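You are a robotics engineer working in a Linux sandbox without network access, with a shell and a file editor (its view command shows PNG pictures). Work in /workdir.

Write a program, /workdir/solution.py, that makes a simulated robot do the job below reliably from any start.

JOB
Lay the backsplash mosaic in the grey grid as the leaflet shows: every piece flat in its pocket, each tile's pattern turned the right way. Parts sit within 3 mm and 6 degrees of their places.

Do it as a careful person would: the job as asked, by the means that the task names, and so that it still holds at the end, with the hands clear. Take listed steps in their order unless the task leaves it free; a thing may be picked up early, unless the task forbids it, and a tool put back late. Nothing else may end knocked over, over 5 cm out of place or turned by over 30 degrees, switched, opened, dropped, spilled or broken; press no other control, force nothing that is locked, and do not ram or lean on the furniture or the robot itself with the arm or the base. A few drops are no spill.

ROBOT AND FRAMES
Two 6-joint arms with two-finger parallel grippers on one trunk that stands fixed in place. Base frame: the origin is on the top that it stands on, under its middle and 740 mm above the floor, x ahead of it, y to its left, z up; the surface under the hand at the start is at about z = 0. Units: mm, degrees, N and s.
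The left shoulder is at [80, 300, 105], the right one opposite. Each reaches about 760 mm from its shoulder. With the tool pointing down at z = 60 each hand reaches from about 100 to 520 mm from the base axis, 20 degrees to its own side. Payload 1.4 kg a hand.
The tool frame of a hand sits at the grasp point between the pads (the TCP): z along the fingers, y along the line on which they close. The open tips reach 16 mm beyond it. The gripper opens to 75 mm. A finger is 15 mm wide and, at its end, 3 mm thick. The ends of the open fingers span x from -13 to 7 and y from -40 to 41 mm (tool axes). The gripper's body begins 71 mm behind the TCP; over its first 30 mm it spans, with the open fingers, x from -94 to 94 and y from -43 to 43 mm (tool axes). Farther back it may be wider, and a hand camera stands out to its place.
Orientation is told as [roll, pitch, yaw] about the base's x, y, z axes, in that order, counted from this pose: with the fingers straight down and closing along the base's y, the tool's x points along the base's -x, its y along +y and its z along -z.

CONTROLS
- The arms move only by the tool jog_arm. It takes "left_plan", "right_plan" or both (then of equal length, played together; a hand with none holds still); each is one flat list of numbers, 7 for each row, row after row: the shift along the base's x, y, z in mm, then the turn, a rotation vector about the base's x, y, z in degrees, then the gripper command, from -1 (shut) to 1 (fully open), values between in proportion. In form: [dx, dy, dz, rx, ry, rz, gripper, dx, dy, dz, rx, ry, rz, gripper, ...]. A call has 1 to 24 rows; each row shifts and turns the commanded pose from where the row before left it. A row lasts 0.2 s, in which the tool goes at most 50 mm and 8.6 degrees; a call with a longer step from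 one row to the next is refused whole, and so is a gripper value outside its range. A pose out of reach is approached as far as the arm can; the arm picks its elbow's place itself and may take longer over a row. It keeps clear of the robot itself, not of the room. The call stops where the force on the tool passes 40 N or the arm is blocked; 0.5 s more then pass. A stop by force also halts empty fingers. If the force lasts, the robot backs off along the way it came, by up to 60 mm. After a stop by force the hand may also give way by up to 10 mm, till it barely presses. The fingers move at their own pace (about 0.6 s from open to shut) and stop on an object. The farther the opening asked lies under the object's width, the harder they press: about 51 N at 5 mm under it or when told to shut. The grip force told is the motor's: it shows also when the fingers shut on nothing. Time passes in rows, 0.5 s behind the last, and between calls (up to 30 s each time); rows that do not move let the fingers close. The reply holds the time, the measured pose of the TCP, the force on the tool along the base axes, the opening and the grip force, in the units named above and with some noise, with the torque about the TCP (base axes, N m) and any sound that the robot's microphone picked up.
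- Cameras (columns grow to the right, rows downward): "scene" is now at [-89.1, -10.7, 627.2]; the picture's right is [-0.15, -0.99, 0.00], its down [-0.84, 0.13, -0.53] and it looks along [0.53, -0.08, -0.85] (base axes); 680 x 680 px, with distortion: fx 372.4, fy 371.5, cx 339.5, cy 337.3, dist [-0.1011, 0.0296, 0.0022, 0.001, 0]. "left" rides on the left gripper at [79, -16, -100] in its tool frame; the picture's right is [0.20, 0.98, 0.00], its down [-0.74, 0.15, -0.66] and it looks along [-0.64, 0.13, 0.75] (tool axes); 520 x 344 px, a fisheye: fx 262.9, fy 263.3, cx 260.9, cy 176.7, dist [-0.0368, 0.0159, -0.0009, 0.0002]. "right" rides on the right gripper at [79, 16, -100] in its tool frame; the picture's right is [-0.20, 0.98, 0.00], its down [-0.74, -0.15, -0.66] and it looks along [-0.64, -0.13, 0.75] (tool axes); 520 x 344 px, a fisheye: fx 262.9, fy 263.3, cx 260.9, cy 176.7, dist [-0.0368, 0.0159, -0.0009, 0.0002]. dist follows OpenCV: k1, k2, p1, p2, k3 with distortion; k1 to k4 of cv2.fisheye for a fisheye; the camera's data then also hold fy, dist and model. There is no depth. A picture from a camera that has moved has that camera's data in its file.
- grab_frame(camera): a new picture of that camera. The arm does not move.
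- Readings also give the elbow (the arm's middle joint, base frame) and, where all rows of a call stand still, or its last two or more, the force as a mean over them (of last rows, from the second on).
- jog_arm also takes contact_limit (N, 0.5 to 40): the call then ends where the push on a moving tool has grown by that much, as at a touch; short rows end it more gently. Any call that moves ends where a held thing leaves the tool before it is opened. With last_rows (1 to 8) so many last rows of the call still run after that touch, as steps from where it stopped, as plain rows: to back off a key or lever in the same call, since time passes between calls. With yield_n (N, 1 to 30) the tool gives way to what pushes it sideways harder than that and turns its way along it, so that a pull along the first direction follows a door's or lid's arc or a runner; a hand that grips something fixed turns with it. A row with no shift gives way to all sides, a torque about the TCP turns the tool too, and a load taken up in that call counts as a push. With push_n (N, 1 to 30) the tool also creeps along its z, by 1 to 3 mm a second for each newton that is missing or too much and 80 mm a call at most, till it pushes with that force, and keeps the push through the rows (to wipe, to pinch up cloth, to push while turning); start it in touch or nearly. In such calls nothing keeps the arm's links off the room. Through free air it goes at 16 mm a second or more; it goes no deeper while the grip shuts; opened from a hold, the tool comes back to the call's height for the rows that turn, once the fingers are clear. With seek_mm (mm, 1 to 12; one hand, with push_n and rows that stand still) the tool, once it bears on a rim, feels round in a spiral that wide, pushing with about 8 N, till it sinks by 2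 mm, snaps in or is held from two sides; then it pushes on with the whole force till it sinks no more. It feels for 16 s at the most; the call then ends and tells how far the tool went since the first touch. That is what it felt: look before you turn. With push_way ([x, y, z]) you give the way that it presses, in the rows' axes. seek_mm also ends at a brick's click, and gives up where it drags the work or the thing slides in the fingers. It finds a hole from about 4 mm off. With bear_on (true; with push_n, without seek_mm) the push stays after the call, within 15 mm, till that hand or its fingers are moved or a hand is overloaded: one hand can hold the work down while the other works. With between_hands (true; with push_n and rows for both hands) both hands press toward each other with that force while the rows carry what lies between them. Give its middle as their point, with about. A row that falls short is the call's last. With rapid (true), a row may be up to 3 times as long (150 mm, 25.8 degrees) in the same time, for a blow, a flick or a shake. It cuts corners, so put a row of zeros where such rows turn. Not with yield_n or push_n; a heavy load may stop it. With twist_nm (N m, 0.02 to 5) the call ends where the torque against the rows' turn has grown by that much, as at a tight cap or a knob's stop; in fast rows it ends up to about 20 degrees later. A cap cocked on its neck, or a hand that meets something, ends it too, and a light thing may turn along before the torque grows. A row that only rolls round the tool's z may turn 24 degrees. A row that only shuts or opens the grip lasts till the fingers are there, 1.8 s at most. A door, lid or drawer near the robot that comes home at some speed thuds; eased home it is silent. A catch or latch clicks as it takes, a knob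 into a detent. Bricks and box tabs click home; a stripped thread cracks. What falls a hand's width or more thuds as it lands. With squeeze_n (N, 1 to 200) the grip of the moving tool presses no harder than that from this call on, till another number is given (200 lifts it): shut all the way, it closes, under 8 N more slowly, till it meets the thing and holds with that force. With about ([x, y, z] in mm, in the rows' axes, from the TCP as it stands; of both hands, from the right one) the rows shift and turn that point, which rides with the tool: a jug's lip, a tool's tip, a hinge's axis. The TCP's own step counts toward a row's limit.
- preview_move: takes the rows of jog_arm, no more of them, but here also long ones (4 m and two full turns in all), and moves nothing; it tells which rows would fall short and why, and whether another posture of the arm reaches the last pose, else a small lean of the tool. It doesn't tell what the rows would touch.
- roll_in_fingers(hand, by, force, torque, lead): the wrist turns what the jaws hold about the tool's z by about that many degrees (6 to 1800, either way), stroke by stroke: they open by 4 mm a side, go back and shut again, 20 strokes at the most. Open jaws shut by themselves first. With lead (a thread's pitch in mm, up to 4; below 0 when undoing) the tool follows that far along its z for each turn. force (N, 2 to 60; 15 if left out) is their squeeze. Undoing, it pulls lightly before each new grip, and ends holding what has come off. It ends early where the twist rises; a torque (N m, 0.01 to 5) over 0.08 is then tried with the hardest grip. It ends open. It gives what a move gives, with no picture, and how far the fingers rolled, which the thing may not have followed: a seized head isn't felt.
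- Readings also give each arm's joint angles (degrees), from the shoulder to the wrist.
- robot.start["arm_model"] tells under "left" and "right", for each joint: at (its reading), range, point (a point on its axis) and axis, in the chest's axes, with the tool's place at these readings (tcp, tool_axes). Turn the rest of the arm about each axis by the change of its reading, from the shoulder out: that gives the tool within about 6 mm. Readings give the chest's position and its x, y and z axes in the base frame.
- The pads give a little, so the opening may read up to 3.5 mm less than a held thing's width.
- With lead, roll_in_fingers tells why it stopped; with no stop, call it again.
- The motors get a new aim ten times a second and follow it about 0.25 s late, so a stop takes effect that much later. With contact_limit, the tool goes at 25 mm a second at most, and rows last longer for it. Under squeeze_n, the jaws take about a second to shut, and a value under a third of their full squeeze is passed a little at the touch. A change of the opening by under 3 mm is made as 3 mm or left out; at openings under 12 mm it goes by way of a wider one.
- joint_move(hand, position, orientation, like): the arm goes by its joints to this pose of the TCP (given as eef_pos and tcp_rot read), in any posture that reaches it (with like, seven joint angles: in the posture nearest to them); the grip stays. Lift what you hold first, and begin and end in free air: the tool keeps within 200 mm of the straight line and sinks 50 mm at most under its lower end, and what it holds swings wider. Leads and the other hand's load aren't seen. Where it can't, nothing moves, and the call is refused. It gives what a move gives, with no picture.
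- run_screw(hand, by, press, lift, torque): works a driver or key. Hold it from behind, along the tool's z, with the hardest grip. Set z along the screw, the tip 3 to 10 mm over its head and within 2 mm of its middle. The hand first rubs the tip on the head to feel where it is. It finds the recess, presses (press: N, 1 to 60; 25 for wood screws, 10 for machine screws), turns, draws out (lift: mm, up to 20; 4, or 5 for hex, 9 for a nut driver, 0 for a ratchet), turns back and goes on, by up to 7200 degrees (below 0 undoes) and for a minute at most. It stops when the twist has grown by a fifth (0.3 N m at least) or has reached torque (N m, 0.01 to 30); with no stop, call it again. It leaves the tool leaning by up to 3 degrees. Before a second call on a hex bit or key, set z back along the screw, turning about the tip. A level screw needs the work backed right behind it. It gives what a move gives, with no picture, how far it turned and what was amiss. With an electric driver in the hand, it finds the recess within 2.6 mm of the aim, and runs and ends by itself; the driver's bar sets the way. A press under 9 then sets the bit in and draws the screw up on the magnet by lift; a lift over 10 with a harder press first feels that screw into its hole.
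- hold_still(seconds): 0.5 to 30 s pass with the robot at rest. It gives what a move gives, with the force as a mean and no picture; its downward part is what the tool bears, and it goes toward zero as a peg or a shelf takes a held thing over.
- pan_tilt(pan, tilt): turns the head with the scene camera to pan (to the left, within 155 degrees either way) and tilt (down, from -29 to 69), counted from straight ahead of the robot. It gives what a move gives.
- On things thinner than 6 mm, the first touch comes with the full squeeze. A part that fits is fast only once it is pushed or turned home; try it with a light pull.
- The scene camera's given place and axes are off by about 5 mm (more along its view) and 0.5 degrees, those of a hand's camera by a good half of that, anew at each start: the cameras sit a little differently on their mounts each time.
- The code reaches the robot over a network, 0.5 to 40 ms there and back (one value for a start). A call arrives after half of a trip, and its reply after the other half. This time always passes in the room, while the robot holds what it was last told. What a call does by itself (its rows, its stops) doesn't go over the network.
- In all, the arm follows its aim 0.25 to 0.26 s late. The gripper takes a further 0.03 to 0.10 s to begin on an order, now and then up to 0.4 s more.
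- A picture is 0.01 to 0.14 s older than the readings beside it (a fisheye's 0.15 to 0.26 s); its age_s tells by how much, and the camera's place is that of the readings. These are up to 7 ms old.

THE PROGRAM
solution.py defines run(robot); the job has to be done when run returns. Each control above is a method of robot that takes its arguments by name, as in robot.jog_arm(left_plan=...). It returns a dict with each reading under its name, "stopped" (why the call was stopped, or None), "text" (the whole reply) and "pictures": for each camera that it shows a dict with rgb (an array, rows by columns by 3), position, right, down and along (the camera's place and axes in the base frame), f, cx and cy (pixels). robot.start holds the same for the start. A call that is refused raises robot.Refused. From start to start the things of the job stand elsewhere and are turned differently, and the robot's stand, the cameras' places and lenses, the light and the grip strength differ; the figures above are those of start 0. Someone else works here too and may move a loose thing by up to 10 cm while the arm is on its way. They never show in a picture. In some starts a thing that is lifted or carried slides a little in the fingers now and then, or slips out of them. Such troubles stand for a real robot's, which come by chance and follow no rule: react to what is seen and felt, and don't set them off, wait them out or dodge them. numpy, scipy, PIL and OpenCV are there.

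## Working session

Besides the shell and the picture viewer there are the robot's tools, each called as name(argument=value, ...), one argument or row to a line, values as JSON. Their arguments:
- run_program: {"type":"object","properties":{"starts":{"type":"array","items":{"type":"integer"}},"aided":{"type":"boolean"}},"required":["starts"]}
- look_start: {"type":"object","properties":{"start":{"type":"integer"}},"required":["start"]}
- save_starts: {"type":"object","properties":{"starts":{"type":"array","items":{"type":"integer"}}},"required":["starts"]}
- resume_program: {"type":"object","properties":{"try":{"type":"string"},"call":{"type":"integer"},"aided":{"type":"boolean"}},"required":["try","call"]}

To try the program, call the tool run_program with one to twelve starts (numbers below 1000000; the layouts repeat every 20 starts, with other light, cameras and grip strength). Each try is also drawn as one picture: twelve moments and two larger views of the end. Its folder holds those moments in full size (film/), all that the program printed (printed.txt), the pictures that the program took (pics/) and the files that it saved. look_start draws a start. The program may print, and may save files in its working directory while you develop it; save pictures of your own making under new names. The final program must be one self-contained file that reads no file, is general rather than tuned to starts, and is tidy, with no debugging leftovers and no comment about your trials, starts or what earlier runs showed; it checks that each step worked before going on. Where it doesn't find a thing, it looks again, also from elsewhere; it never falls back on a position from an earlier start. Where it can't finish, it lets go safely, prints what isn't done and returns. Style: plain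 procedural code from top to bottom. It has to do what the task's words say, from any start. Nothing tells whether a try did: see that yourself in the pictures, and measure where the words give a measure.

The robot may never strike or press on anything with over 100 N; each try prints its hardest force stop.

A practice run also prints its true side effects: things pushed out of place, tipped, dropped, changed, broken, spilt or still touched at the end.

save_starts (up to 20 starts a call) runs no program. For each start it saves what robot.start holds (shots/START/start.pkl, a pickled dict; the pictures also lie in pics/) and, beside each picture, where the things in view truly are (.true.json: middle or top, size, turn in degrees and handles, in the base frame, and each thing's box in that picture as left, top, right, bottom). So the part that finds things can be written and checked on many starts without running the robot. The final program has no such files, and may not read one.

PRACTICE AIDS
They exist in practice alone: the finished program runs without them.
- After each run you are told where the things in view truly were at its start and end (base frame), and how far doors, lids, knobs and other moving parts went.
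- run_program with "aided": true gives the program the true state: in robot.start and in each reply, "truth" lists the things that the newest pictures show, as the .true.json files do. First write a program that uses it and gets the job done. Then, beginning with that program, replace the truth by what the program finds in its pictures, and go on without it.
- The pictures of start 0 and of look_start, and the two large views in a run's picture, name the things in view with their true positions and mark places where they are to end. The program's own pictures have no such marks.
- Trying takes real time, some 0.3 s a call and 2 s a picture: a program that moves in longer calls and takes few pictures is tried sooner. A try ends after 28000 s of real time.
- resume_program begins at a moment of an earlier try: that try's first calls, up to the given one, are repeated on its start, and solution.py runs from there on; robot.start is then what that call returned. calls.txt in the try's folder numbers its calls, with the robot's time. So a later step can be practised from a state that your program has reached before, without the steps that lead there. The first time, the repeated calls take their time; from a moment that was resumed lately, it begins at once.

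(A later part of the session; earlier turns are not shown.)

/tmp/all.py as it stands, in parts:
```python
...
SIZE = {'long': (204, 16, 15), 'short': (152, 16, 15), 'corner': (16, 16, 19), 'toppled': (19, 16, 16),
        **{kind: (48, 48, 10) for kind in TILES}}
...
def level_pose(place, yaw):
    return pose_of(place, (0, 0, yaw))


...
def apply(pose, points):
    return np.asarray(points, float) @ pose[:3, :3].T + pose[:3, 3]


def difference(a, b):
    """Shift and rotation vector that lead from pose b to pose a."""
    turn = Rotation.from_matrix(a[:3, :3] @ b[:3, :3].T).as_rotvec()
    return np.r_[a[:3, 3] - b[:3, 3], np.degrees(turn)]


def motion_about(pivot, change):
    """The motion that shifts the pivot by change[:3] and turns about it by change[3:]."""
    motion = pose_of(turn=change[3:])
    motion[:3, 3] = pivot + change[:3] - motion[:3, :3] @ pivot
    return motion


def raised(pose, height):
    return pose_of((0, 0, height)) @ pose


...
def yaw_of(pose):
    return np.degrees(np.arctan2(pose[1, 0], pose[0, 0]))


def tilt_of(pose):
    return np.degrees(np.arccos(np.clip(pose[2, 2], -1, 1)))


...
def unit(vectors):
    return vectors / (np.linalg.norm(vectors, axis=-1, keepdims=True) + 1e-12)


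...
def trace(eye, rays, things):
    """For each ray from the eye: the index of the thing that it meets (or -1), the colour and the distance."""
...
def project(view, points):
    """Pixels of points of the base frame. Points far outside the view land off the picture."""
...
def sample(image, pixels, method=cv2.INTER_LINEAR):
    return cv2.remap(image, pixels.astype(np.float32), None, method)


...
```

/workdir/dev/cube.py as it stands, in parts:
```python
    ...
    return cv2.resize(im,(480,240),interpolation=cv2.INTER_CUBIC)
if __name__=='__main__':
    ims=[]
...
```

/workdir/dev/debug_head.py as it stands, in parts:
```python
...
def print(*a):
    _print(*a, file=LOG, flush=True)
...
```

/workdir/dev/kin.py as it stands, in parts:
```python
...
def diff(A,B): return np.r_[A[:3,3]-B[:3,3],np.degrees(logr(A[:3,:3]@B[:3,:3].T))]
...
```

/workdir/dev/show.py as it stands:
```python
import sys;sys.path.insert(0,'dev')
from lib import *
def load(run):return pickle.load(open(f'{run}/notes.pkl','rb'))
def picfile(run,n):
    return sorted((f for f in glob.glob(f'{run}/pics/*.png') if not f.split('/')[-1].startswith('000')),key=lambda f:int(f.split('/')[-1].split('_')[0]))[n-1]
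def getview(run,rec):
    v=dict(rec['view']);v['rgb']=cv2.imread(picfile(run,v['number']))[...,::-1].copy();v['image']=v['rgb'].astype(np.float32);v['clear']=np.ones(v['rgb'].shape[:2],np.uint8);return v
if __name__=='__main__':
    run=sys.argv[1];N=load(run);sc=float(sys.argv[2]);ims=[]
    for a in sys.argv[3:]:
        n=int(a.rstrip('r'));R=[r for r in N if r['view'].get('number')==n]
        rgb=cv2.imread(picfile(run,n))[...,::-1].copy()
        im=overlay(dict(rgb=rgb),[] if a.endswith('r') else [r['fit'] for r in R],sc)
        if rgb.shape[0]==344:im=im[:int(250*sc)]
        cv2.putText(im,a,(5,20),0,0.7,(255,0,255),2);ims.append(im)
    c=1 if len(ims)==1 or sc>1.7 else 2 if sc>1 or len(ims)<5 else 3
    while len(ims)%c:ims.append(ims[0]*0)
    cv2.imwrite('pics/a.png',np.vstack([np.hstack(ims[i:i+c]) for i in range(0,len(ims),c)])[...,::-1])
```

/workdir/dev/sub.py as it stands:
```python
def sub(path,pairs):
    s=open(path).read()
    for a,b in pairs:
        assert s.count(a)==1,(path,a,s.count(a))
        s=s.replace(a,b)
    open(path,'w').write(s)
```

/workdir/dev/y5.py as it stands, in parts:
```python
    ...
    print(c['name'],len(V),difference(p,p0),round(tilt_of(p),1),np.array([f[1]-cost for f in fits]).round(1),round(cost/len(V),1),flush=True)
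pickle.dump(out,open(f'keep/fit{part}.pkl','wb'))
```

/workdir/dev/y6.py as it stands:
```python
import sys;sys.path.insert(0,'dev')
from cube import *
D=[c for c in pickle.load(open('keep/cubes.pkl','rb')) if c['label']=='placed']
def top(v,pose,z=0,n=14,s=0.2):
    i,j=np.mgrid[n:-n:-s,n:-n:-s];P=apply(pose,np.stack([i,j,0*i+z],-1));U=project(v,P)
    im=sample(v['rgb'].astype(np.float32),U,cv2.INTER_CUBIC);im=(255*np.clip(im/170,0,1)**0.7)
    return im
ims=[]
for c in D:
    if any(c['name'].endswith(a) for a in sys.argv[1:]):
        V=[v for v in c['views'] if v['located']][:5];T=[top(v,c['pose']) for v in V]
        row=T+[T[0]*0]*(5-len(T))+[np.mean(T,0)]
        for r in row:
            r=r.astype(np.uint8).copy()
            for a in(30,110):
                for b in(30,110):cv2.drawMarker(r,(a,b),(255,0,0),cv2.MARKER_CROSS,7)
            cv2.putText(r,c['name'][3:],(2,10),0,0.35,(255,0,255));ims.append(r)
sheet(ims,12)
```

View /workdir/pics/a.png

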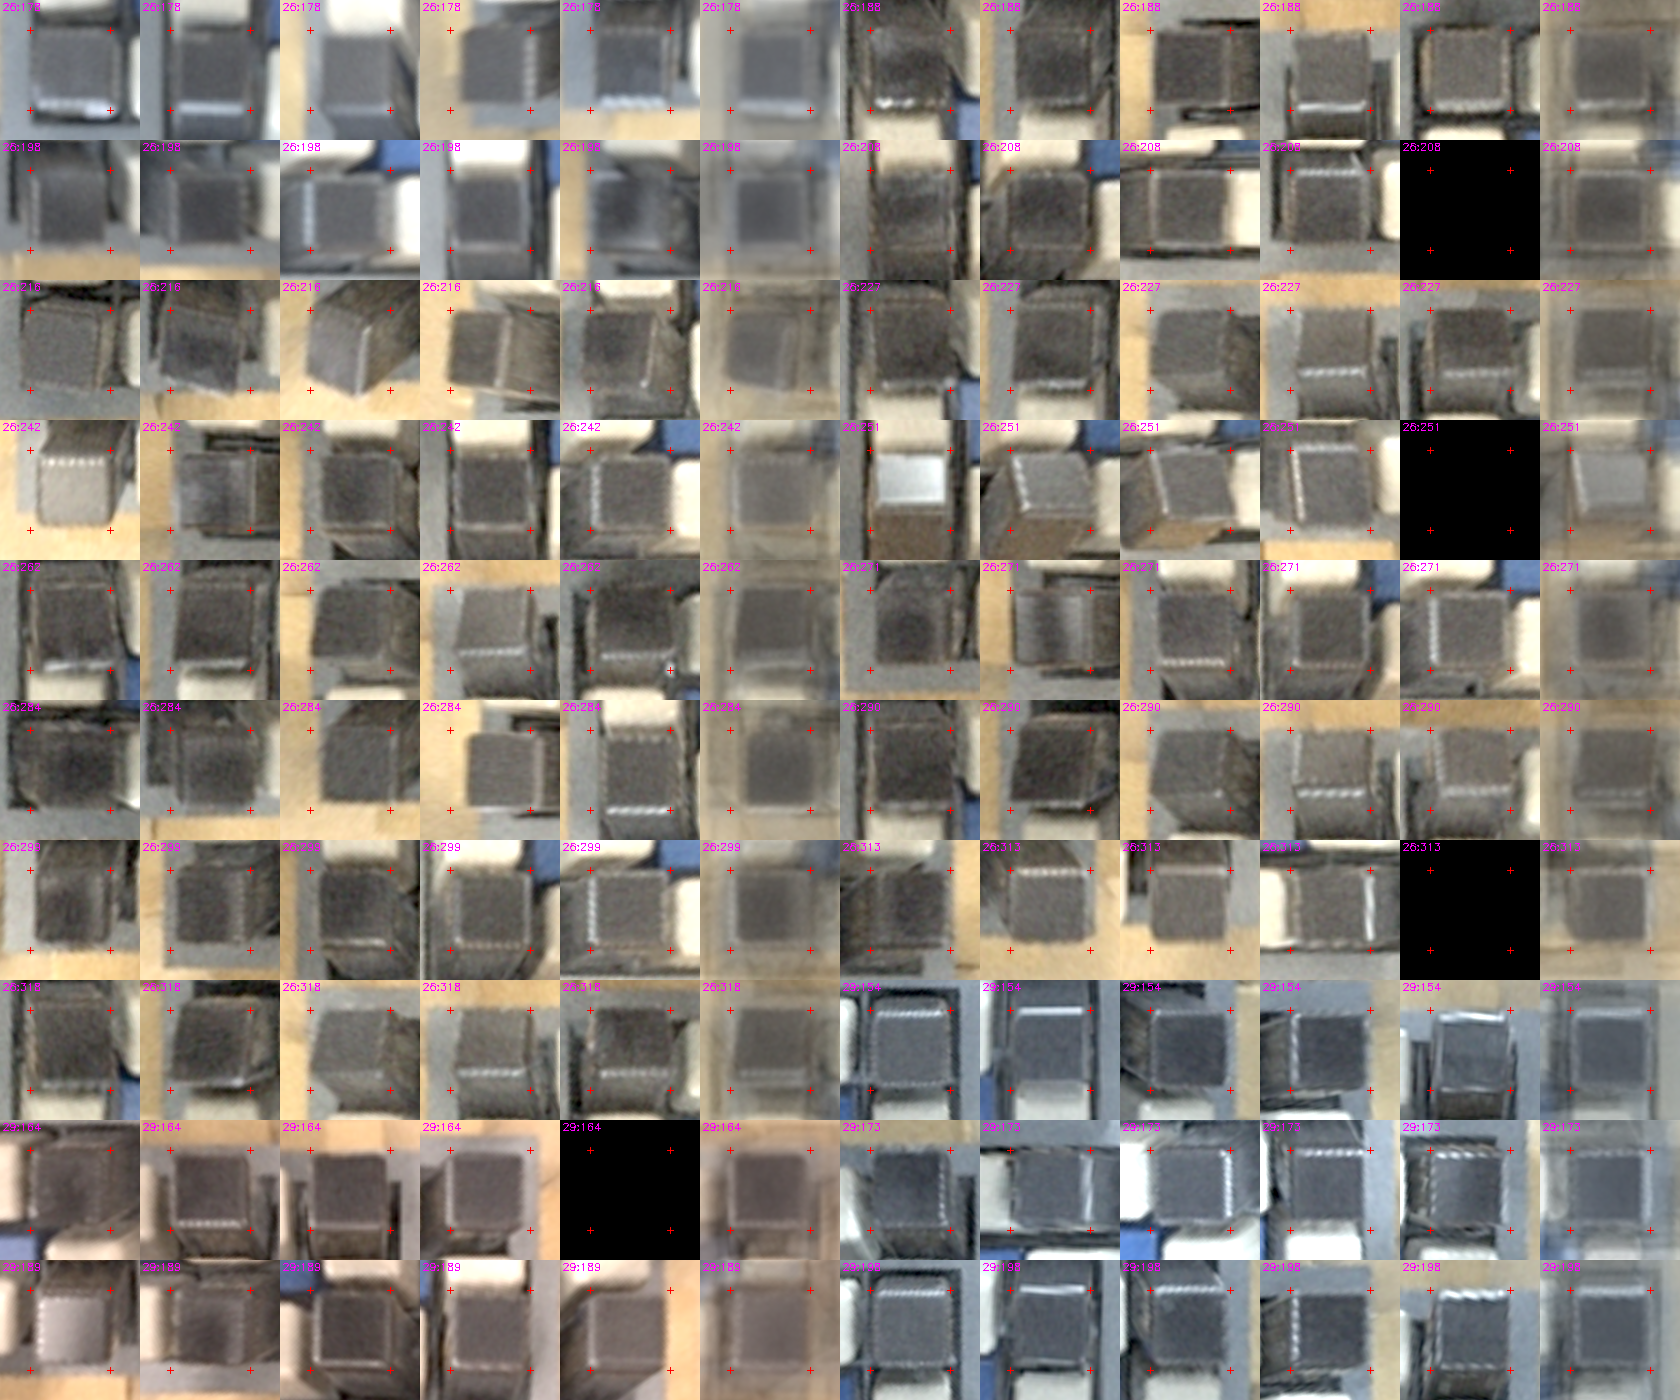

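```bash
cd /workdir; cat > dev/cube2.py <<'E'
import sys;sys.path.insert(0,'dev')
from rounds import *
P=dict(flat=6.6,tau=0.06,lam=1.0,blur=0.3,side=0.5,w=0.5,hue=0.6,dark=0.0,span=5.5,power=1.0)
STEP=0.3;N=110
def patch_of(view,things,centre):
    eye=view['pose'][:3,3];along=unit(centre-eye);right=unit(np.cross(view['pose'][:3,1],along));down=np.cross(along,right)
    i,j=np.mgrid[-N:N+1,-N:N+1]*STEP
    points=centre+j[...,None]*right+i[...,None]*down
    pixels=project(view,points)
    image=sample(view['rgb'].astype(np.float32),pixels,cv2.INTER_CUBIC)
    h=P['hue'];image=(np.log(np.maximum(image,0)+15)@np.array([[0.33,0.33,0.33],[h,-h,0],[h/2,h/2,-h]]).T).astype(np.float32)
    image=cv2.GaussianBlur(image,None,P['blur']/STEP)
    clear=sample(view['clear'],pixels,cv2.INTER_NEAREST)
    far=trace(eye,unit(points-eye).reshape(-1,3),things)[2].reshape(i.shape)*clear
    d=np.linalg.norm(centre-eye)
    return dict(eye=eye,M=np.array([right*d/STEP+N*along,down*d/STEP+N*along,along]),image=np.dstack([image,np.minimum(far,999)]).astype(np.float32))
def probes(kind):
    """face, side, segment, along, across, xyz"""
    half=np.array(SIZE[kind])/2;out=[];normals=[]
    for axis,sign in((2,1),(0,1),(0,-1),(1,1),(1,-1)):
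        for a in range(3):
            if a==axis:continue
            b=3-axis-a
            for s in(-1,1):
                for seg in(-1,1):
                    pts=np.zeros((3,5,3));pts[...,axis]=sign*half[axis]
                    pts[...,a]=s*(half[a]-8+P['flat']+P['w']*np.array([1,-1,-3,-5,-7]))
                    pts[...,b]=seg*(half[b]-8+P['span'])*np.array([1,3,5])[:,None]/5.5
                    out.append(pts-(0,0,half[2]));normals.append(np.eye(3)[axis]*sign)
    return np.array(out,np.float32),np.array(normals,np.float32)
def score(patches,kind,R,t,detail=False):
    pts,normals=probes(kind) if (kind,P['flat'],P['w'],P['span']) not in CACHE else CACHE[kind,P['flat'],P['w'],P['span']]
    CACHE[kind,P['flat'],P['w'],P['span']]=pts,normals
    if not P['side']:pts,normals=pts[:8],normals[:8]
    total=0;R=R.astype(np.float32);weights=0;flat=pts.reshape(-1,3).T
    for p in patches:
        M=p['M'].astype(np.float32);rel=(t-p['eye']).astype(np.float32)
        X=(M@R)@flat+(rel@M.T)[:,:,None]
        S=cv2.remap(p['image'],X[:,0]/X[:,2],X[:,1]/X[:,2],cv2.INTER_LINEAR).reshape(len(R),*pts.shape[:3],4)
        eye=-np.einsum('kij,ki->kj',R,rel);mid=pts[:,1,0];to=eye[:,None]-mid;dist=np.linalg.norm(to,axis=2)
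        facing=(to*normals).sum(2)/dist
        w=np.clip((facing-0.15)/0.35,0,1)*(S[:,:,:,:,3].min((2,3))>dist-2)
        prof=S[:,:,0,:,:3]+S[:,:,1,:,:3]+S[:,:,2,:,:3]
        g=np.diff(prof,axis=2)/(6*P['w']);g=np.sqrt((g*g).sum(3));g=g**P['power']/(g**P['power']+P['tau']**P['power'])
        f=g[...,0]-P['lam']*(g[...,2]+g[...,3])/2
        w=w*np.where(np.arange(len(pts))<8,1,P['side'])
        total=total+(w*f).sum(1);weights=weights+w.sum(1)
    return total/(weights+2*len(patches))
CACHE={}
RNG=np.random.default_rng(0)
def hunt(patches,kind,pose,sigma,rounds=9,count=300,keep=12):
    pivot=apply(pose,(0,0,0));sigma=np.array(sigma,float)
    def value(x):
        T=Rotation.from_rotvec(np.radians(x[:,3:])).as_matrix()
        return score(patches,kind,T@pose[:3,:3],pivot+x[:,:3])-0.002*((x/(sigma+1e-9))**2).sum(1)
    x=RNG.normal(size=(count*3,6))*sigma;x[0]=0;v=value(x)
    for k in range(rounds):
        best=np.argsort(-v)[:max(3,int(keep*3*0.75**k))];x,v=x[best],v[best]
        y=x[RNG.integers(len(x),size=count)]+RNG.normal(size=(count,6))*np.minimum(sigma*0.5,np.array([1,1,1,5,5,4])*1.2)*0.76**k
        x,v=np.vstack([x,y]),np.r_[v,value(y)]
    b=np.argmax(v);return motion_about(pivot,x[b])@pose,v[b]
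if __name__=='__main__':
    D=pickle.load(open('keep/cubes.pkl','rb'));part=int(sys.argv[1]);out={}
    for a in sys.argv[2:]:k,v=a.split('=');P[k]=float(v)
    for c in D[part::2]:
        if c['label']!='placed':continue
        V=[v for v in c['views'] if v['located']]
        if len(V)<2:continue
        p0=c['pose'];t=time.time()
        A=[patch_of(v,c['things'],p0[:3,3]-(0,0,5)) for v in V]
        a,sa=hunt(A,'corner',level_pose(np.r_[p0[:2,3],35],yaw_of(p0)),(1.2,1.2,0,0,0,3),5,100,5)
        b,sb=hunt(A,'corner',a,(.5,.5,.7,3,3,2),6,200,5)
        p,sp=max((b,sb),hunt(A,'corner',raised(p0,2),(2.5,2.5,1.5,14,14,4)),key=lambda f:f[1]);out[c['name']]=p
        print(c['name'],len(V),difference(p,p0).round(1),round(tilt_of(p),1),'seat %.2f near %.2f free %.2f'%(sa,sb,sp),round(time.time()-t,1),flush=True)
    pickle.dump(out,open(f'keep/fit{part}.pkl','wb'))
E
export OMP_NUM_THREADS=1 OPENBLAS_NUM_THREADS=1; (python3 dev/cube2.py 0 > /tmp/o0 & python3 dev/cube2.py 1 > /tmp/o1; wait); sort /tmp/o0 /tmp/o1 | sed 's/  */ /g'
```

```text
12/21:195 6 [-0.1 -0.3 -0.4 1. 2. 0.5] 2.2 seat 0.31 near 0.32 free 0.32 1.3
12/21:205 6 [ 0.4 -0.2 -0.1 -1.8 1. 0.6] 2.0 seat 0.36 near 0.36 free 0.36 1.3
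12/21:221 5 [0.4 0.6 0.6 0.2 0.8 0.2] 0.8 seat 0.37 near 0.38 free 0.38 0.8
12/25:203 6 [-0.1 -1.1 -0.4 0.9 0.8 0.4] 1.2 seat 0.28 near 0.30 free 0.30 1.0
12/25:231 6 [ 0.3 -0.4 -1.2 2. 0.8 -0.9] 2.1 seat 0.24 near 0.27 free 0.27 1.0
12/25:241 6 [-0.1 -0.5 0.2 7. 6.7 0.1] 9.7 seat 0.28 near 0.29 free 0.30 1.0
12/25:251 7 [ 1.6 -0.8 -1. 3.1 0. -0.9] 3.1 seat 0.22 near 0.24 free 0.24 1.2
12/40:252 6 [ 1. -0.3 -0.3 -1.8 1.3 -0.9] 2.2 seat 0.36 near 0.38 free 0.38 1.0
12/43:197 6 [-0.4 0.5 -0.1 2.3 1.7 -0.8] 2.9 seat 0.31 near 0.32 free 0.32 1.0
12/43:224 6 [ 0.2 0.5 -0.3 -2.5 4.5 2.1] 5.2 seat 0.31 near 0.32 free 0.32 1.0
12/43:235 5 [ 0.6 0.3 0.2 3. -2. 0.6] 3.6 seat 0.35 near 0.36 free 0.36 0.8
12/43:244 3 [ 1.6 0.3 -1.6 -5.8 -7.5 1.3] 9.5 seat 0.27 near 0.30 free 0.31 0.5
14/26:178 5 [-0.5 -0.5 -0.4 -1.6 1.8 -1.7] 2.4 seat 0.31 near 0.32 free 0.32 0.8
14/26:188 5 [ 0.7 -0.8 -0. -1.2 -3.1 -0.8] 3.4 seat 0.29 near 0.30 free 0.30 0.8
14/26:198 5 [-0.4 0.1 -0.6 6.8 4.8 0.1] 8.3 seat 0.24 near 0.26 free 0.26 0.8
14/26:208 4 [-0.1 0. -0.3 -1.5 4. -1.9] 4.3 seat 0.28 near 0.29 free 0.29 0.6
14/26:216 5 [ 3. -0.2 0.6 -1.5 16.1 -5.9] 16.2 seat 0.19 near 0.21 free 0.27 0.9
14/26:227 5 [-0.7 -1.7 1.2 13.5 -0.8 2. ] 13.5 seat 0.24 near 0.27 free 0.29 0.8
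14/26:242 5 [-0.1 -0.7 -0.1 -1.3 0.7 0.9] 1.5 seat 0.30 near 0.31 free 0.31 0.8
14/26:251 4 [ 0.5 1.1 1.7 -19.6 3.6 3.3] 19.9 seat 0.27 near 0.30 free 0.37 0.7
14/26:256 5 [ 3.3 0.1 -0. -0.4 12.1 -8.2] 12.1 seat 0.22 near 0.24 free 0.26 0.9
14/26:262 5 [-0.6 -1.8 0.9 14.3 0.5 1.4] 14.3 seat 0.27 near 0.30 free 0.32 0.8
14/26:271 5 [ 0.2 -0. 0.3 4.1 7.9 0.6] 8.9 seat 0.25 near 0.26 free 0.26 0.9
14/26:277 3 [ -0.4 1. 2.5 -24.5 0.3 -0.6] 24.5 seat 0.23 near 0.28 free 0.43 0.5
14/26:284 5 [-1.2 -0.2 -0.5 3.5 1.6 0.1] 3.9 seat 0.26 near 0.28 free 0.28 0.8
14/26:290 5 [-0.4 -1.9 1. 11.8 0.6 0.5] 11.8 seat 0.25 near 0.29 free 0.32 0.9
14/26:299 5 [ 0.8 -0.1 -0.3 6.1 7.5 0.7] 9.6 seat 0.26 near 0.27 free 0.27 0.8
14/26:305 4 [ 0.5 1.4 1.6 -21.1 -0.2 -0.6] 21.1 seat 0.23 near 0.24 free 0.31 0.6
14/26:313 4 [-0.5 -0. -0. 1.8 0.7 -0.3] 1.9 seat 0.33 near 0.34 free 0.34 0.7
14/26:318 5 [-0.6 -2. 1.2 12.5 -1.5 -1.2] 12.6 seat 0.25 near 0.30 free 0.33 0.8
14/29:154 5 [ 0.7 0.2 -0.5 -1.5 -0.4 -0.7] 1.6 seat 0.35 near 0.37 free 0.37 0.8
14/29:164 4 [ 1.1 -0.1 -0.9 3.1 3.7 -1.3] 4.8 seat 0.31 near 0.34 free 0.34 0.7
14/29:173 5 [-0.2 -0.7 -0.8 3.5 8.9 -0.9] 9.6 seat 0.34 near 0.34 free 0.35 0.7
14/29:189 5 [ 0.2 -0.1 -0. 0. -1.1 -2.5] 1.1 seat 0.32 near 0.33 free 0.33 0.8
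14/29:198 5 [ 0.7 0.5 -0.5 1.8 -1.5 1.6] 2.4 seat 0.35 near 0.37 free 0.37 0.7
14/29:207 5 [-0.1 0.6 -0.5 -3.5 -6. -1.1] 7.0 seat 0.37 near 0.39 free 0.39 0.8
14/29:216 5 [ 0.3 -2. 1.3 22.1 0.8 2.3] 22.2 seat 0.23 near 0.28 free 0.33 0.7
14/29:225 5 [ -0.1 -3.2 1.4 -20.8 5.6 2.7] 21.5 seat 0.22 near 0.23 free 0.35 0.7
14/29:234 4 [0.2 0.2 0. 2.1 2.4 2. ] 3.2 seat 0.34 near 0.36 free 0.36 0.6
14/29:243 5 [ 0.7 0.6 0.3 1. 1.8 -0.2] 2.1 seat 0.31 near 0.32 free 0.32 0.7
14/29:249 5 [ 0.7 -1.9 1.4 22.4 2.9 3.5] 22.6 seat 0.20 near 0.23 free 0.34 0.7
14/29:255 5 [ -0.6 -2.1 -0.7 -23. -1.2 -0.1] 23.1 seat 0.23 near 0.26 free 0.32 0.7
14/29:264 5 [ 0.5 -0.3 -0.4 -1.4 0.7 1.1] 1.5 seat 0.35 near 0.36 free 0.36 0.8
14/29:273 5 [ 0.4 0. 0. -3.7 -0.5 2.2] 3.7 seat 0.31 near 0.31 free 0.32 0.8
14/29:279 5 [ 0. -1.9 2.4 25.5 -0.3 1.2] 25.5 seat 0.23 near 0.25 free 0.33 0.7
14/29:285 5 [ -0.4 -3.2 1. -20.1 -4.7 -1.8] 20.6 seat 0.24 near 0.29 free 0.36 0.7
14/29:296 4 [ 2.4 -0.5 1.6 0.4 15.3 -2.2] 15.3 seat 0.25 near 0.32 free 0.35 0.6
14/29:305 4 [ -1.2 0.7 2.3 -1.8 -19.4 -2.9] 19.4 seat 0.19 near 0.24 free 0.32 0.6
14/31:178 5 [ 0.2 0.1 -0.3 -0.4 2.7 -0.1] 2.7 seat 0.37 near 0.38 free 0.38 0.8
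14/31:188 5 [ 0.7 -0.3 0.2 0. 0.8 0.3] 0.8 seat 0.40 near 0.40 free 0.40 0.8
14/31:201 5 [ 0.3 -0.5 -0.2 -1.5 2.8 -0.1] 3.2 seat 0.35 near 0.37 free 0.37 0.8
14/31:214 3 [ 0.1 0.5 0.5 1.1 2.9 -2.2] 3.1 seat 0.41 near 0.43 free 0.43 0.4
14/31:222 5 [ 0.4 -0.1 -0.3 -0.1 1.4 0.5] 1.4 seat 0.41 near 0.42 free 0.42 0.8
14/31:235 5 [ 0.6 -0.2 -0.3 -4.5 -0.3 3.3] 4.6 seat 0.39 near 0.40 free 0.41 0.8
14/31:248 5 [ -0.4 1.9 2. -15.5 -0.9 2.2] 15.5 seat 0.28 near 0.34 free 0.41 0.8
14/31:261 2 [-0.4 0.2 -1.2 -0.5 0. -0.7] 0.5 seat 0.32 near 0.35 free 0.35 0.3
14/31:267 5 [ -2. 0.3 1.7 3. -19.5 0. ] 19.8 seat 0.23 near 0.28 free 0.34 0.8
14/31:276 5 [ -0.4 2.6 1.8 -19. 4.2 4.4] 19.5 seat 0.30 near 0.33 free 0.41 0.8
14/31:285 5 [ -0.1 1.1 2.2 -15.9 0.6 1.4] 15.9 seat 0.28 near 0.34 free 0.42 0.7
14/31:294 2 [-0.6 0. -1. -1.3 -1.1 -1.5] 1.7 seat 0.39 near 0.41 free 0.41 0.3
14/31:297 4 [ -2.1 0.2 1.7 3.2 -20.8 0.5] 21.1 seat 0.23 near 0.28 free 0.38 0.6
14/31:305 5 [-0.4 -0.2 -0.3 0.5 0.5 -3. ] 0.7 seat 0.40 near 0.40 free 0.40 0.8
14/31:314 5 [ 0.3 -1.9 0.1 -0.5 -0.3 0.4] 0.6 seat 0.33 near 0.34 free 0.34 0.7
14/31:323 2 [-1.3 -0.6 -0.3 -0.7 2.3 0.4] 2.4 seat 0.29 near 0.30 free 0.30 0.3
14/31:326 5 [ -2.3 -0.5 1.5 5.9 -13.3 -1.3] 14.6 seat 0.24 near 0.29 free 0.33 0.8
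14/31:335 5 [-0.8 0.1 -0.5 -1.6 -0.8 0.3] 1.8 seat 0.38 near 0.40 free 0.40 0.8
14/32:156 5 [ 0.5 -0.5 -0.4 -1.3 6.2 -0.3] 6.3 seat 0.30 near 0.31 free 0.31 0.8
14/32:166 5 [ 0.8 0. -0.6 -2.5 6.5 -1.4] 7.0 seat 0.33 near 0.34 free 0.34 0.8
14/32:216 5 [ 1.1 -0. -0.7 0.1 0.8 -0.2] 0.8 seat 0.29 near 0.31 free 0.31 0.7
14/32:225 5 [ 0.2 -1.7 -1.4 -20.5 -0.8 -1. ] 20.5 seat 0.25 near 0.27 free 0.36 0.8
14/32:234 4 [ -0.3 -1.6 1.1 3.5 -10.2 -1.6] 10.7 seat 0.24 near 0.27 free 0.29 0.5
14/32:242 5 [ -0.8 -2.2 1.7 -21.2 7.2 2.8] 22.4 seat 0.22 near 0.25 free 0.31 0.7
14/32:248 5 [-0.2 -1.5 0.2 3.4 4.2 1.9] 5.4 seat 0.29 near 0.30 free 0.30 0.7
14/32:257 5 [ 0.6 -1.5 0.9 -18.8 6. 2.5] 19.7 seat 0.24 near 0.26 free 0.31 0.7
14/32:263 5 [-0.6 -2.2 1.3 16.3 -2.3 1.6] 16.4 seat 0.25 near 0.26 free 0.29 0.7
14/32:273 5 [ 0.5 -0.3 1.9 6.6 -2.9 -0.6] 7.2 seat 0.28 near 0.29 free 0.31 0.8
```

```bash
cd /workdir; python3 dev/y6.py 25:203 25:231 25:241 25:251 43:244 43:224 29:207 29:234 29:243 29:255 31:261 31:294 31:314 31:323 32:166 32:234 32:248 32:263 32:273 32:225
```

```text
(no output)
```

View /workdir/pics/a.png

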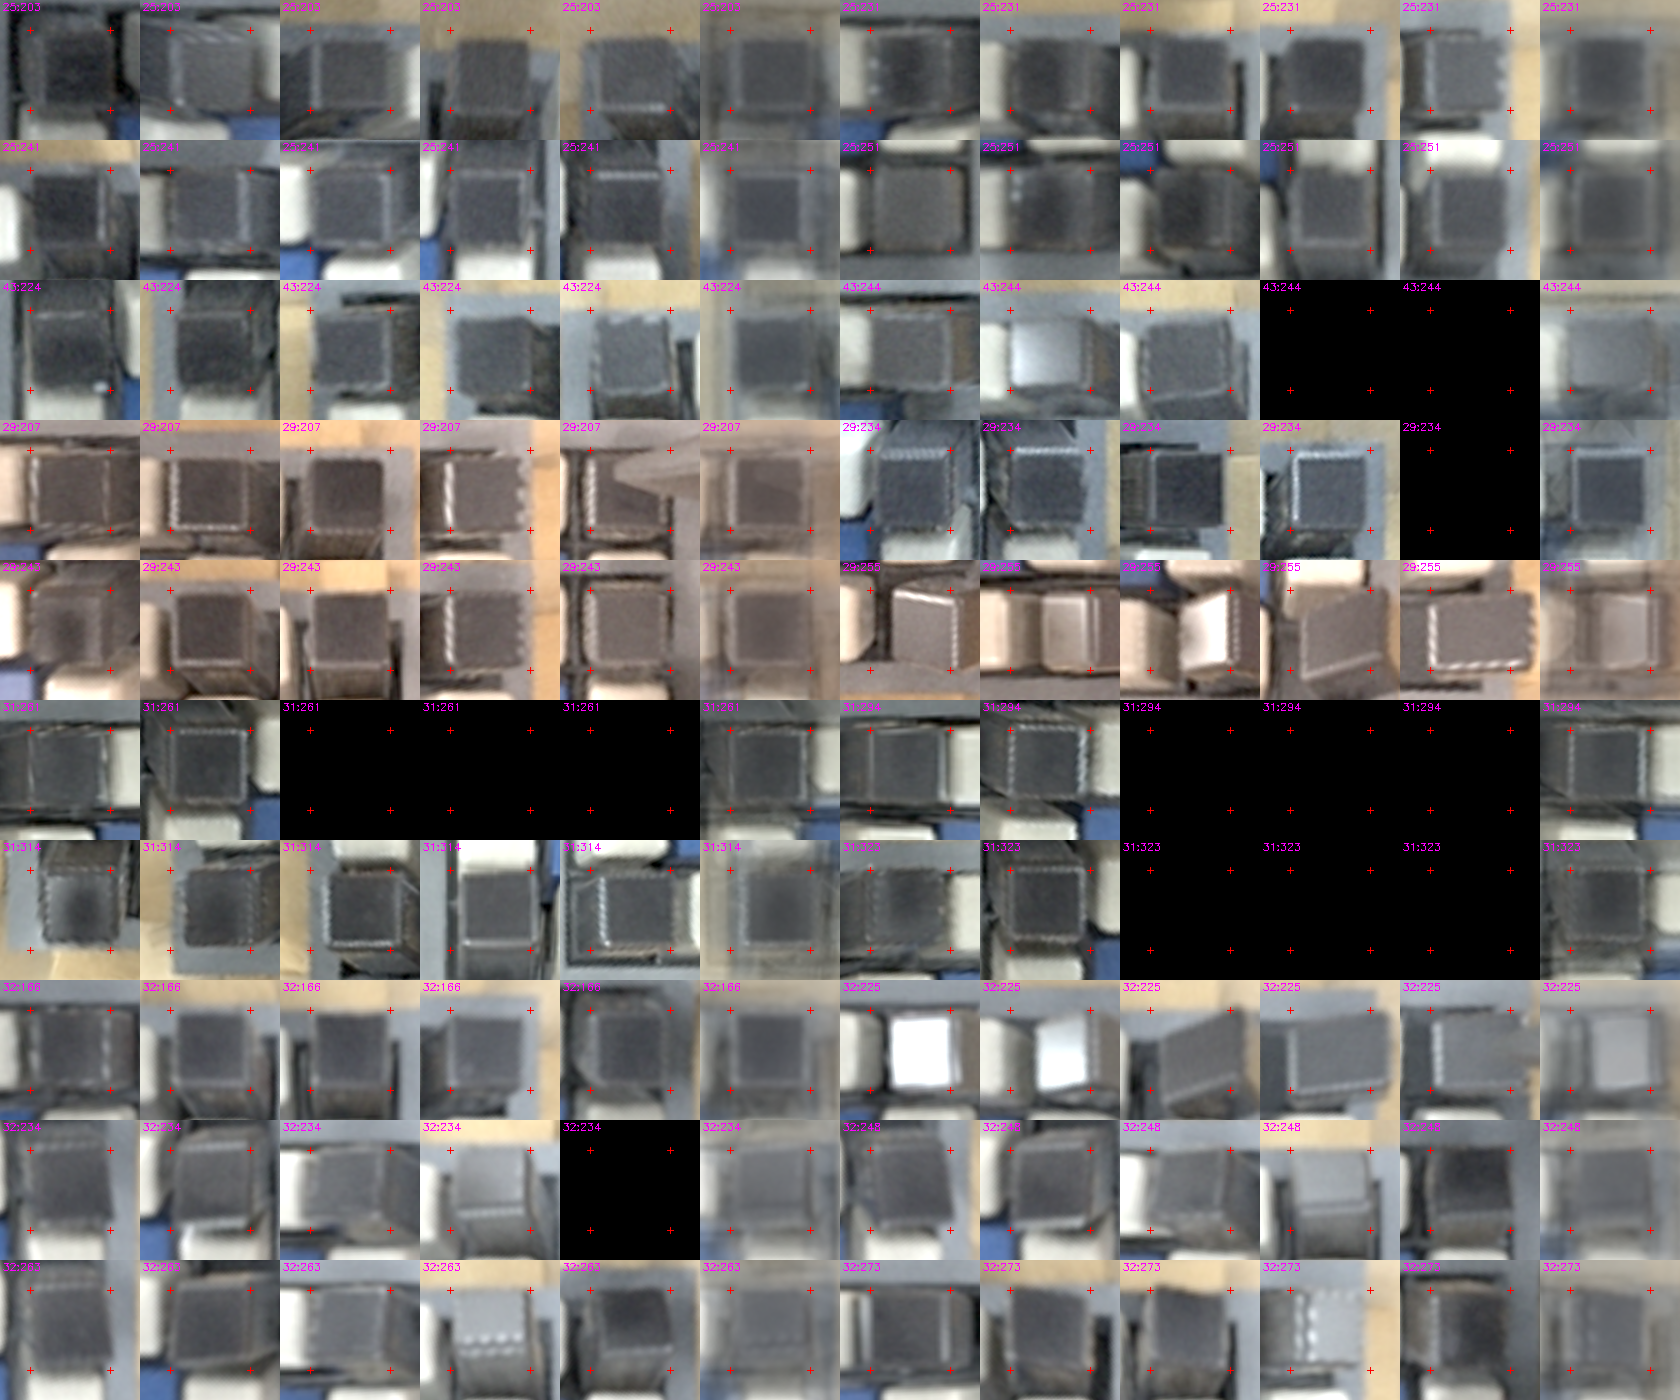

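```bash
cd /workdir; python3 - <<'E'
import sys;sys.path.insert(0,'dev')
from sub import sub
sub('dev/cube2.py',[("""        g=np.diff(prof,axis=2)/(6*P['w']);g=np.sqrt((g*g).sum(3));g=g**P['power']/(g**P['power']+P['tau']**P['power'])
        f=g[...,0]-P['lam']*(g[...,2]+g[...,3])/2""",
"""        g=-np.diff(prof,axis=2)/(6*P['w']);g=g-P['curve']*g[:,:,3:]
        g[:,:,0,0]=np.maximum(g[:,:,0,0],-(1-P['dark'])*g[:,:,0,0])
        g=np.sqrt((g*g).sum(3));g=g**P['power']/(g**P['power']+P['tau']**P['power'])
        f=g[...,0]-P['lam']*(P['near']*g[...,1]+g[...,2]+g[...,3])/2"""),
("span=5.5,power=1.0)","span=5.5,power=1.0,curve=0.0,near=0.0,sink=0.0,face=0.15,grow=0.0)"),
("pts[...,axis]=sign*half[axis]","pts[...,axis]=sign*(half[axis]-P['sink'])"),
("""    pts,normals=probes(kind) if (kind,P['flat'],P['w'],P['span']) not in CACHE else CACHE[kind,P['flat'],P['w'],P['span']]
    CACHE[kind,P['flat'],P['w'],P['span']]=pts,normals""","""    key=(kind,P['flat'],P['w'],P['span'],P['sink'])
    if key not in CACHE:CACHE[key]=probes(kind)
    pts,normals=CACHE[key]"""),
("np.clip((facing-0.15)/0.35,0,1)","np.clip((facing-P['face'])/0.35,0,1)"),
("return total/(weights+2*len(patches))","return total/((1-P['grow'])*weights+(2+12*P['grow'])*len(patches))"),
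])
E
cat > dev/y7.py <<'E'
import sys;sys.path.insert(0,'dev')
import cube2
from cube2 import *
import multiprocessing as mp
BAD='26:216 26:227 26:251 26:256 26:262 26:277 26:290 26:305 26:318 29:216 29:225 29:249 29:255 29:279 29:285 29:296 29:305 31:248 31:267 31:276 31:285 31:297 31:326 32:225 32:234 32:242 32:248 32:257 32:263 32:273'.split()
D=[c for c in pickle.load(open('keep/cubes.pkl','rb')) if c['label']=='placed']
for c in D:c['V']=[v for v in c['views'] if v['located']][:5];c['bad']=c['name'][3:] in BAD;del c['views']
D=[c for c in D if len(c['V'])>=3]
def one(a):
    k,params=a;P.update(params);c=D[k];p0=c['pose'];out=[];cube2.RNG=np.random.default_rng(k)
    A=[patch_of(v,c['things'],p0[:3,3]-(0,0,5)) for v in c['V']]
    for sub in([A[:3],A[-3:]] if len(A)>4 else [A[:3]]) if not params.get('all') else [A]:
        a,sa=hunt(sub,'corner',level_pose(np.r_[p0[:2,3],35],yaw_of(p0)),(1.2,1.2,0,0,0,3),5,60,5)
        b,sb=hunt(sub,'corner',a,(.5,.5,.7,3,3,2),6,120,5)
        p,sp=max((b,sb),hunt(sub,'corner',raised(p0,1),(2,2,1.2,12,12,3),9,200),key=lambda f:f[1])
        out.append((c['bad'],p[2,3]-35,tilt_of(p),sa,sp-sa,k))
    return out
def evaluate(pool,params):
    R=np.array([r for rs in pool.map(one,[(k,params) for k in range(len(D))]) for r in rs]);g,b=R[R[:,0]==0],R[R[:,0]==1]
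    auc=lambda x,y:np.mean(x[:,None]>y)
    gain=lambda r:r[:,4]/r[:,3]
    obj=np.mean(np.minimum(g[:,2],12))+4*np.std(np.clip(g[:,1],-2,2))+30*(1-auc(gain(b),gain(g)))+30*(1-auc(b[:,2],g[:,2]))+0.5*np.mean(np.maximum(12-b[:,2],0))
    return obj,'tilt %.1f p90 %.1f z %.2f+-%.2f | bad tilt p10 %.1f | gain good p95 %.2f bad p5 %.2f auc %.3f %.3f'%(g[:,2].mean(),np.percentile(g[:,2],90),g[:,1].mean(),g[:,1].std(),np.percentile(b[:,2],10),np.percentile(gain(g),95),np.percentile(gain(b),5),auc(gain(b),gain(g)),auc(b[:,2],g[:,2])),R
if __name__=='__main__':
  with mp.Pool(2) as pool:
    best=dict(P);best.update({a.split('=')[0]:float(a.split('=')[1]) for a in sys.argv[2:]});t=time.time();bo,txt,_=evaluate(pool,best);print('base %.2f'%bo,txt,round(time.time()-t),flush=True)
    for item in sys.argv[1].split():
        k,vs=item.split('=')
        for v in vs.split(','):
            o,txt,_=evaluate(pool,dict(best,**{k:float(v)}));print(k,v,'%.2f'%o,txt,flush=True)
            if o<bo-0.1:bo=o;best[k]=float(v)
    print(best)
E
export OMP_NUM_THREADS=1 OPENBLAS_NUM_THREADS=1; timeout 570 python3 dev/y7.py "dark=0.5 curve=1 side=0,1 tau=0.03,0.12 power=2 flat=6.3,6.9 lam=0.5,2 near=1 blur=0.15,0.5 w=0.35,0.7"
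```

```text
base 9.58 tilt 4.8 p90 9.2 z -0.22+-0.74 | bad tilt p10 11.8 | gain good p95 0.15 bad p5 0.11 auc 0.970 0.966 28
dark 0.5 9.77 tilt 5.1 p90 9.1 z -0.22+-0.64 | bad tilt p10 9.9 | gain good p95 0.18 bad p5 0.14 auc 0.976 0.959
curve 1 10.87 tilt 4.8 p90 9.0 z -0.15+-0.69 | bad tilt p10 9.7 | gain good p95 0.08 bad p5 0.06 auc 0.956 0.943
side 0 10.27 tilt 4.8 p90 8.9 z -0.33+-0.68 | bad tilt p10 9.0 | gain good p95 0.13 bad p5 0.08 auc 0.953 0.965
side 1 9.52 tilt 5.1 p90 10.4 z -0.20+-0.62 | bad tilt p10 11.8 | gain good p95 0.19 bad p5 0.17 auc 0.981 0.955
tau 0.03 9.55 tilt 4.9 p90 8.8 z -0.32+-0.66 | bad tilt p10 12.1 | gain good p95 0.16 bad p5 0.12 auc 0.968 0.970
tau 0.12 9.89 tilt 5.2 p90 9.2 z -0.21+-0.75 | bad tilt p10 11.5 | gain good p95 0.14 bad p5 0.13 auc 0.973 0.954
power 2 9.45 tilt 4.7 p90 8.5 z -0.34+-0.67 | bad tilt p10 10.3 | gain good p95 0.17 bad p5 0.12 auc 0.970 0.966
flat 6.3 8.10 tilt 4.7 p90 12.4 z -0.09+-0.45 | bad tilt p10 10.3 | gain good p95 0.12 bad p5 0.13 auc 0.979 0.966
flat 6.9 14.39 tilt 5.9 p90 10.3 z -0.51+-0.83 | bad tilt p10 7.8 | gain good p95 0.24 bad p5 0.09 auc 0.898 0.930
lam 0.5 9.08 tilt 4.8 p90 10.4 z -0.02+-0.48 | bad tilt p10 9.9 | gain good p95 0.08 bad p5 0.09 auc 0.973 0.946
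lam 2 10.75 tilt 5.6 p90 11.0 z -0.36+-0.62 | bad tilt p10 11.1 | gain good p95 0.49 bad p5 0.27 auc 0.953 0.945
near 1 10.04 tilt 5.0 p90 9.0 z -0.44+-0.49 | bad tilt p10 9.6 | gain good p95 0.39 bad p5 0.19 auc 0.942 0.961
blur 0.15 8.58 tilt 4.7 p90 14.0 z -0.04+-0.48 | bad tilt p10 9.5 | gain good p95 0.13 bad p5 0.12 auc 0.979 0.953
blur 0.5 8.95 tilt 5.0 p90 10.7 z -0.17+-0.53 | bad tilt p10 10.5 | gain good p95 0.13 bad p5 0.14 auc 0.981 0.957
w 0.35 8.38 tilt 4.3 p90 7.9 z -0.24+-0.41 | bad tilt p10 9.8 | gain good p95 0.18 bad p5 0.13 auc 0.971 0.958
w 0.7 11.96 tilt 6.2 p90 14.9 z 0.22+-0.65 | bad tilt p10 10.3 | gain good p95 0.15 bad p5 0.07 auc 0.970 0.903
{'flat': 6.3, 'tau': 0.06, 'lam': 1.0, 'blur': 0.3, 'side': 0.5, 'w': 0.5, 'hue': 0.6, 'dark': 0.0, 'span': 5.5, 'power': 2.0, 'curve': 0.0, 'near': 0.0, 'sink': 0.0, 'face': 0.15, 'grow': 0.0}
```

```bash
cd /workdir; python3 - <<'E'
import sys;sys.path.insert(0,'dev')
from sub import sub
sub('dev/cube2.py',[("""        return score(patches,kind,T@pose[:3,:3],pivot+x[:,:3])-0.002*((x/(sigma+1e-9))**2).sum(1)""",
"""        R=T@pose[:3,:3];size=np.array(SIZE[kind])/2
        low=pivot[2]+x[:,2]-R[:,2,2]*size[2]-np.abs(R[:,2])@(size-1.5)-1.5
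        x[:,2]+=np.maximum(16-P['give']-low,0)
        return score(patches,kind,R,pivot+x[:,:3])-0.002*((x/(sigma+1e-9))**2).sum(1)"""),("grow=0.0)","grow=0.0,give=0.2)")])
E
export OMP_NUM_THREADS=1 OPENBLAS_NUM_THREADS=1; timeout 575 python3 dev/y7.py "give=0,0.6 w=0.4 flat=6.15,6.45 dark=0.4 side=0.8 tau=0.04,0.09 hue=0.3,1 span=5,6 sink=0.3,-0.3 face=0,0.3 grow=0.5 all=1" flat=6.3 power=2
```

```text
base 5.56 tilt 2.8 p90 5.4 z -0.09+-0.42 | bad tilt p10 10.1 | gain good p95 0.08 bad p5 0.11 auc 0.982 0.987 33
give 0 6.27 tilt 2.8 p90 6.0 z -0.05+-0.48 | bad tilt p10 10.2 | gain good p95 0.09 bad p5 0.12 auc 0.982 0.974
give 0.6 6.99 tilt 3.6 p90 6.3 z -0.15+-0.55 | bad tilt p10 11.5 | gain good p95 0.09 bad p5 0.12 auc 0.980 0.983
w 0.4 5.39 tilt 2.6 p90 5.1 z -0.24+-0.39 | bad tilt p10 10.1 | gain good p95 0.09 bad p5 0.11 auc 0.986 0.979
flat 6.15 6.36 tilt 3.2 p90 5.7 z -0.14+-0.49 | bad tilt p10 11.1 | gain good p95 0.11 bad p5 0.14 auc 0.984 0.981
flat 6.45 5.44 tilt 2.5 p90 5.2 z -0.18+-0.41 | bad tilt p10 7.7 | gain good p95 0.10 bad p5 0.09 auc 0.989 0.981
dark 0.4 4.91 tilt 2.6 p90 5.2 z -0.13+-0.34 | bad tilt p10 11.0 | gain good p95 0.10 bad p5 0.12 auc 0.986 0.988
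side 0.8 5.92 tilt 3.1 p90 6.1 z -0.07+-0.48 | bad tilt p10 11.7 | gain good p95 0.11 bad p5 0.18 auc 0.983 0.991
tau 0.04 5.84 tilt 2.9 p90 5.1 z -0.09+-0.43 | bad tilt p10 10.6 | gain good p95 0.10 bad p5 0.10 auc 0.985 0.982
tau 0.09 5.31 tilt 2.7 p90 5.1 z -0.19+-0.41 | bad tilt p10 10.9 | gain good p95 0.11 bad p5 0.17 auc 0.989 0.987
hue 0.3 5.07 tilt 2.4 p90 4.9 z -0.13+-0.41 | bad tilt p10 10.9 | gain good p95 0.09 bad p5 0.13 auc 0.986 0.991
hue 1 4.92 tilt 2.4 p90 5.0 z -0.24+-0.43 | bad tilt p10 10.6 | gain good p95 0.09 bad p5 0.13 auc 0.991 0.991
span 5 5.53 tilt 2.6 p90 4.5 z -0.17+-0.43 | bad tilt p10 9.6 | gain good p95 0.13 bad p5 0.14 auc 0.987 0.983
span 6 4.89 tilt 2.3 p90 4.6 z -0.21+-0.35 | bad tilt p10 9.8 | gain good p95 0.12 bad p5 0.10 auc 0.983 0.988
sink 0.3 5.72 tilt 2.4 p90 5.3 z -0.09+-0.51 | bad tilt p10 10.8 | gain good p95 0.16 bad p5 0.17 auc 0.986 0.985
sink -0.3 6.91 tilt 3.0 p90 6.7 z -0.25+-0.45 | bad tilt p10 7.8 | gain good p95 0.15 bad p5 0.11 auc 0.971 0.972
face 0 5.90 tilt 2.9 p90 5.1 z -0.05+-0.47 | bad tilt p10 7.3 | gain good p95 0.14 bad p5 0.14 auc 0.989 0.983
```

```bash
cd /workdir; cat > dev/y8.py <<'E'
import glob,re,numpy as np
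np.set_printoptions(precision=1,suppress=True)
for f in sorted(glob.glob('runs/01[124]*/log.txt')):
    cur='';n=0
    for l in open(f):
        if ' piece at' in l and not l.startswith(' '):cur=l.split(" ('")[0];n+=1
        m=re.match(r'\s+(hand \w+|slid\?) (?:np.float64\()?([\d.]+)\)? \[([^\]]*)\]',l)
        if m and not cur.startswith('corner'):
            d=np.array(m[3].split(),float)
            if abs(d[0])>1.6 or abs(d[2])>1.5 or abs(d[4])>2.5:print(f[5:16],cur,m[1],m[2],d)
        if 'FALLEN' in l:print(f[5:16],cur,l.strip())
E
python3 dev/y8.py
```

```text
011_start21 short piece at (0, 114) hand True 1.0 [ 0.5  0.7 -2.1 -0.2  0.  -0.2]
011_start21 long piece at (88, 0) hand True 0.77 [-0.1 -0.7 -3.   0.1  0.5 -0.2]
011_start21 long piece at (88, 0) hand True 1.0 [ 0.   0.4  1.6 -0.1  0.2 -0.1]
011_start21 long piece at (88, 0) hand True 0.97 [-0.1  0.4  1.5 -0.1 -0.8  0.3]
011_start21 long piece at (88, 0) slid? 0.88 [ 6.  -0.  -0.1  0.   1.3 -0. ]
011_start21 long piece at (88, 0) slid? 0.86 [ 7.1 -0.9  5.1  0.2 -1.3 -0.1]
011_start21 long piece at (88, 0) hand True 0.77 [ 0.1  0.6  2.3 -0.1 -0.1  0.1]
011_start21 long piece at (88, 0) hand True 0.95 [-0.6  0.5  1.6 -0.1 -0.8  0.1]
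011_start21 long piece at (-88, 0) hand True 0.95 [-2.5  0.4 -2.5  0.3  1.4  0.2]
011_start22 yellow piece at (-52, 26) FALLEN [320.61 152.99  56.93] 0.0
011_start23 blue piece at (-52, -78) FALLEN [ 207.6  -263.08   56.39] 0.0
011_start23 short piece at (0, -114) slid? 0.95 [-5.8 -0.5  3.4  0.   3.  -0.2]
011_start23 short piece at (0, -114) slid? 1.0 [-3.   0.  -1.1  0.   2.4 -0. ]
011_start23 long piece at (-88, 0) FALLEN [309.89 220.65  60.38] 0.0
011_start23 long piece at (-88, 0) slid? 0.92 [-8.2  0.4  3.9  0.2  1.9  0.3]
011_start23 long piece at (-88, 0) FALLEN [ 190.74 -108.02   66.23] 0.0
011_start23 long piece at (-88, 0) slid? 0.96 [-5.5 -0.2  1.4  0.1  2.7  0.1]
012_start21 short piece at (0, 114) hand True 1.0 [-1.   0.3 -1.6  0.1  0.8  0.5]
012_start40 blue piece at (52, 78) FALLEN [354.42 130.32  57.26] 36.8
012_start40 blue piece at (-52, 78) FALLEN [251.72 -32.59  55.95] 0.0
012_start40 blue piece at (-52, 78) hand True 0.95 [ 1.8 -0.1  1.   0.  -0.   0.1]
012_start40 short piece at (0, -114) FALLEN [ 294.06 -403.83   62.47] 0.0
012_start40 long piece at (88, 0) hand True 0.83 [ 0.2  0.4  1.7  0.  -0.7  0.2]
012_start40 long piece at (-88, 0) slid? 0.93 [-8.4 -0.6 -0.2  0.1  3.7  0.1]
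014_start26 short piece at (0, 114) slid? 0.91 [ 1.5 -0.6 -3.1 -0.1  1.5 -0.4]
014_start26 short piece at (0, -114) hand True 0.9 [ 2.3  0.1 -0.   0.   0.   0. ]
014_start26 long piece at (-88, 0) hand False 0.93 [ 1.8 -0.1 -0.  -0.1  0.8 -0.1]
014_start29 short piece at (0, 114) hand True 0.94 [ 1.8  0.2  0.   0.  -0.5  0.1]
014_start29 long piece at (-88, 0) slid? 0.98 [ 3.2 -1.   2.5  0.   7.  -0.2]
014_start29 long piece at (-88, 0) hand False 0.95 [ 1.6  0.1  0.   0.  -0.4  0.1]
014_start31 yellow piece at (-52, -26) FALLEN [ 170.63 -429.48   56.58] 0.0
014_start31 short piece at (0, -114) hand True 0.84 [-2.3  0.1 -0.   0.   0.2  0.1]
014_start31 long piece at (88, 0) hand True 0.85 [ 2.4  0.1  0.  -0.   0.2 -0.1]
014_start31 long piece at (-88, 0) slid? 0.98 [ 1.  -0.8 -5.  -0.2 -0.7 -0.5]
014_start32 short piece at (0, 114) slid? 1.0 [ 1.6 -0.3 -2.7 -0.1  1.8 -0.6]
014_start32 long piece at (-88, 0) hand False 0.83 [ 2.3 -0.2 -0.  -0.   0.7  0. ]
```

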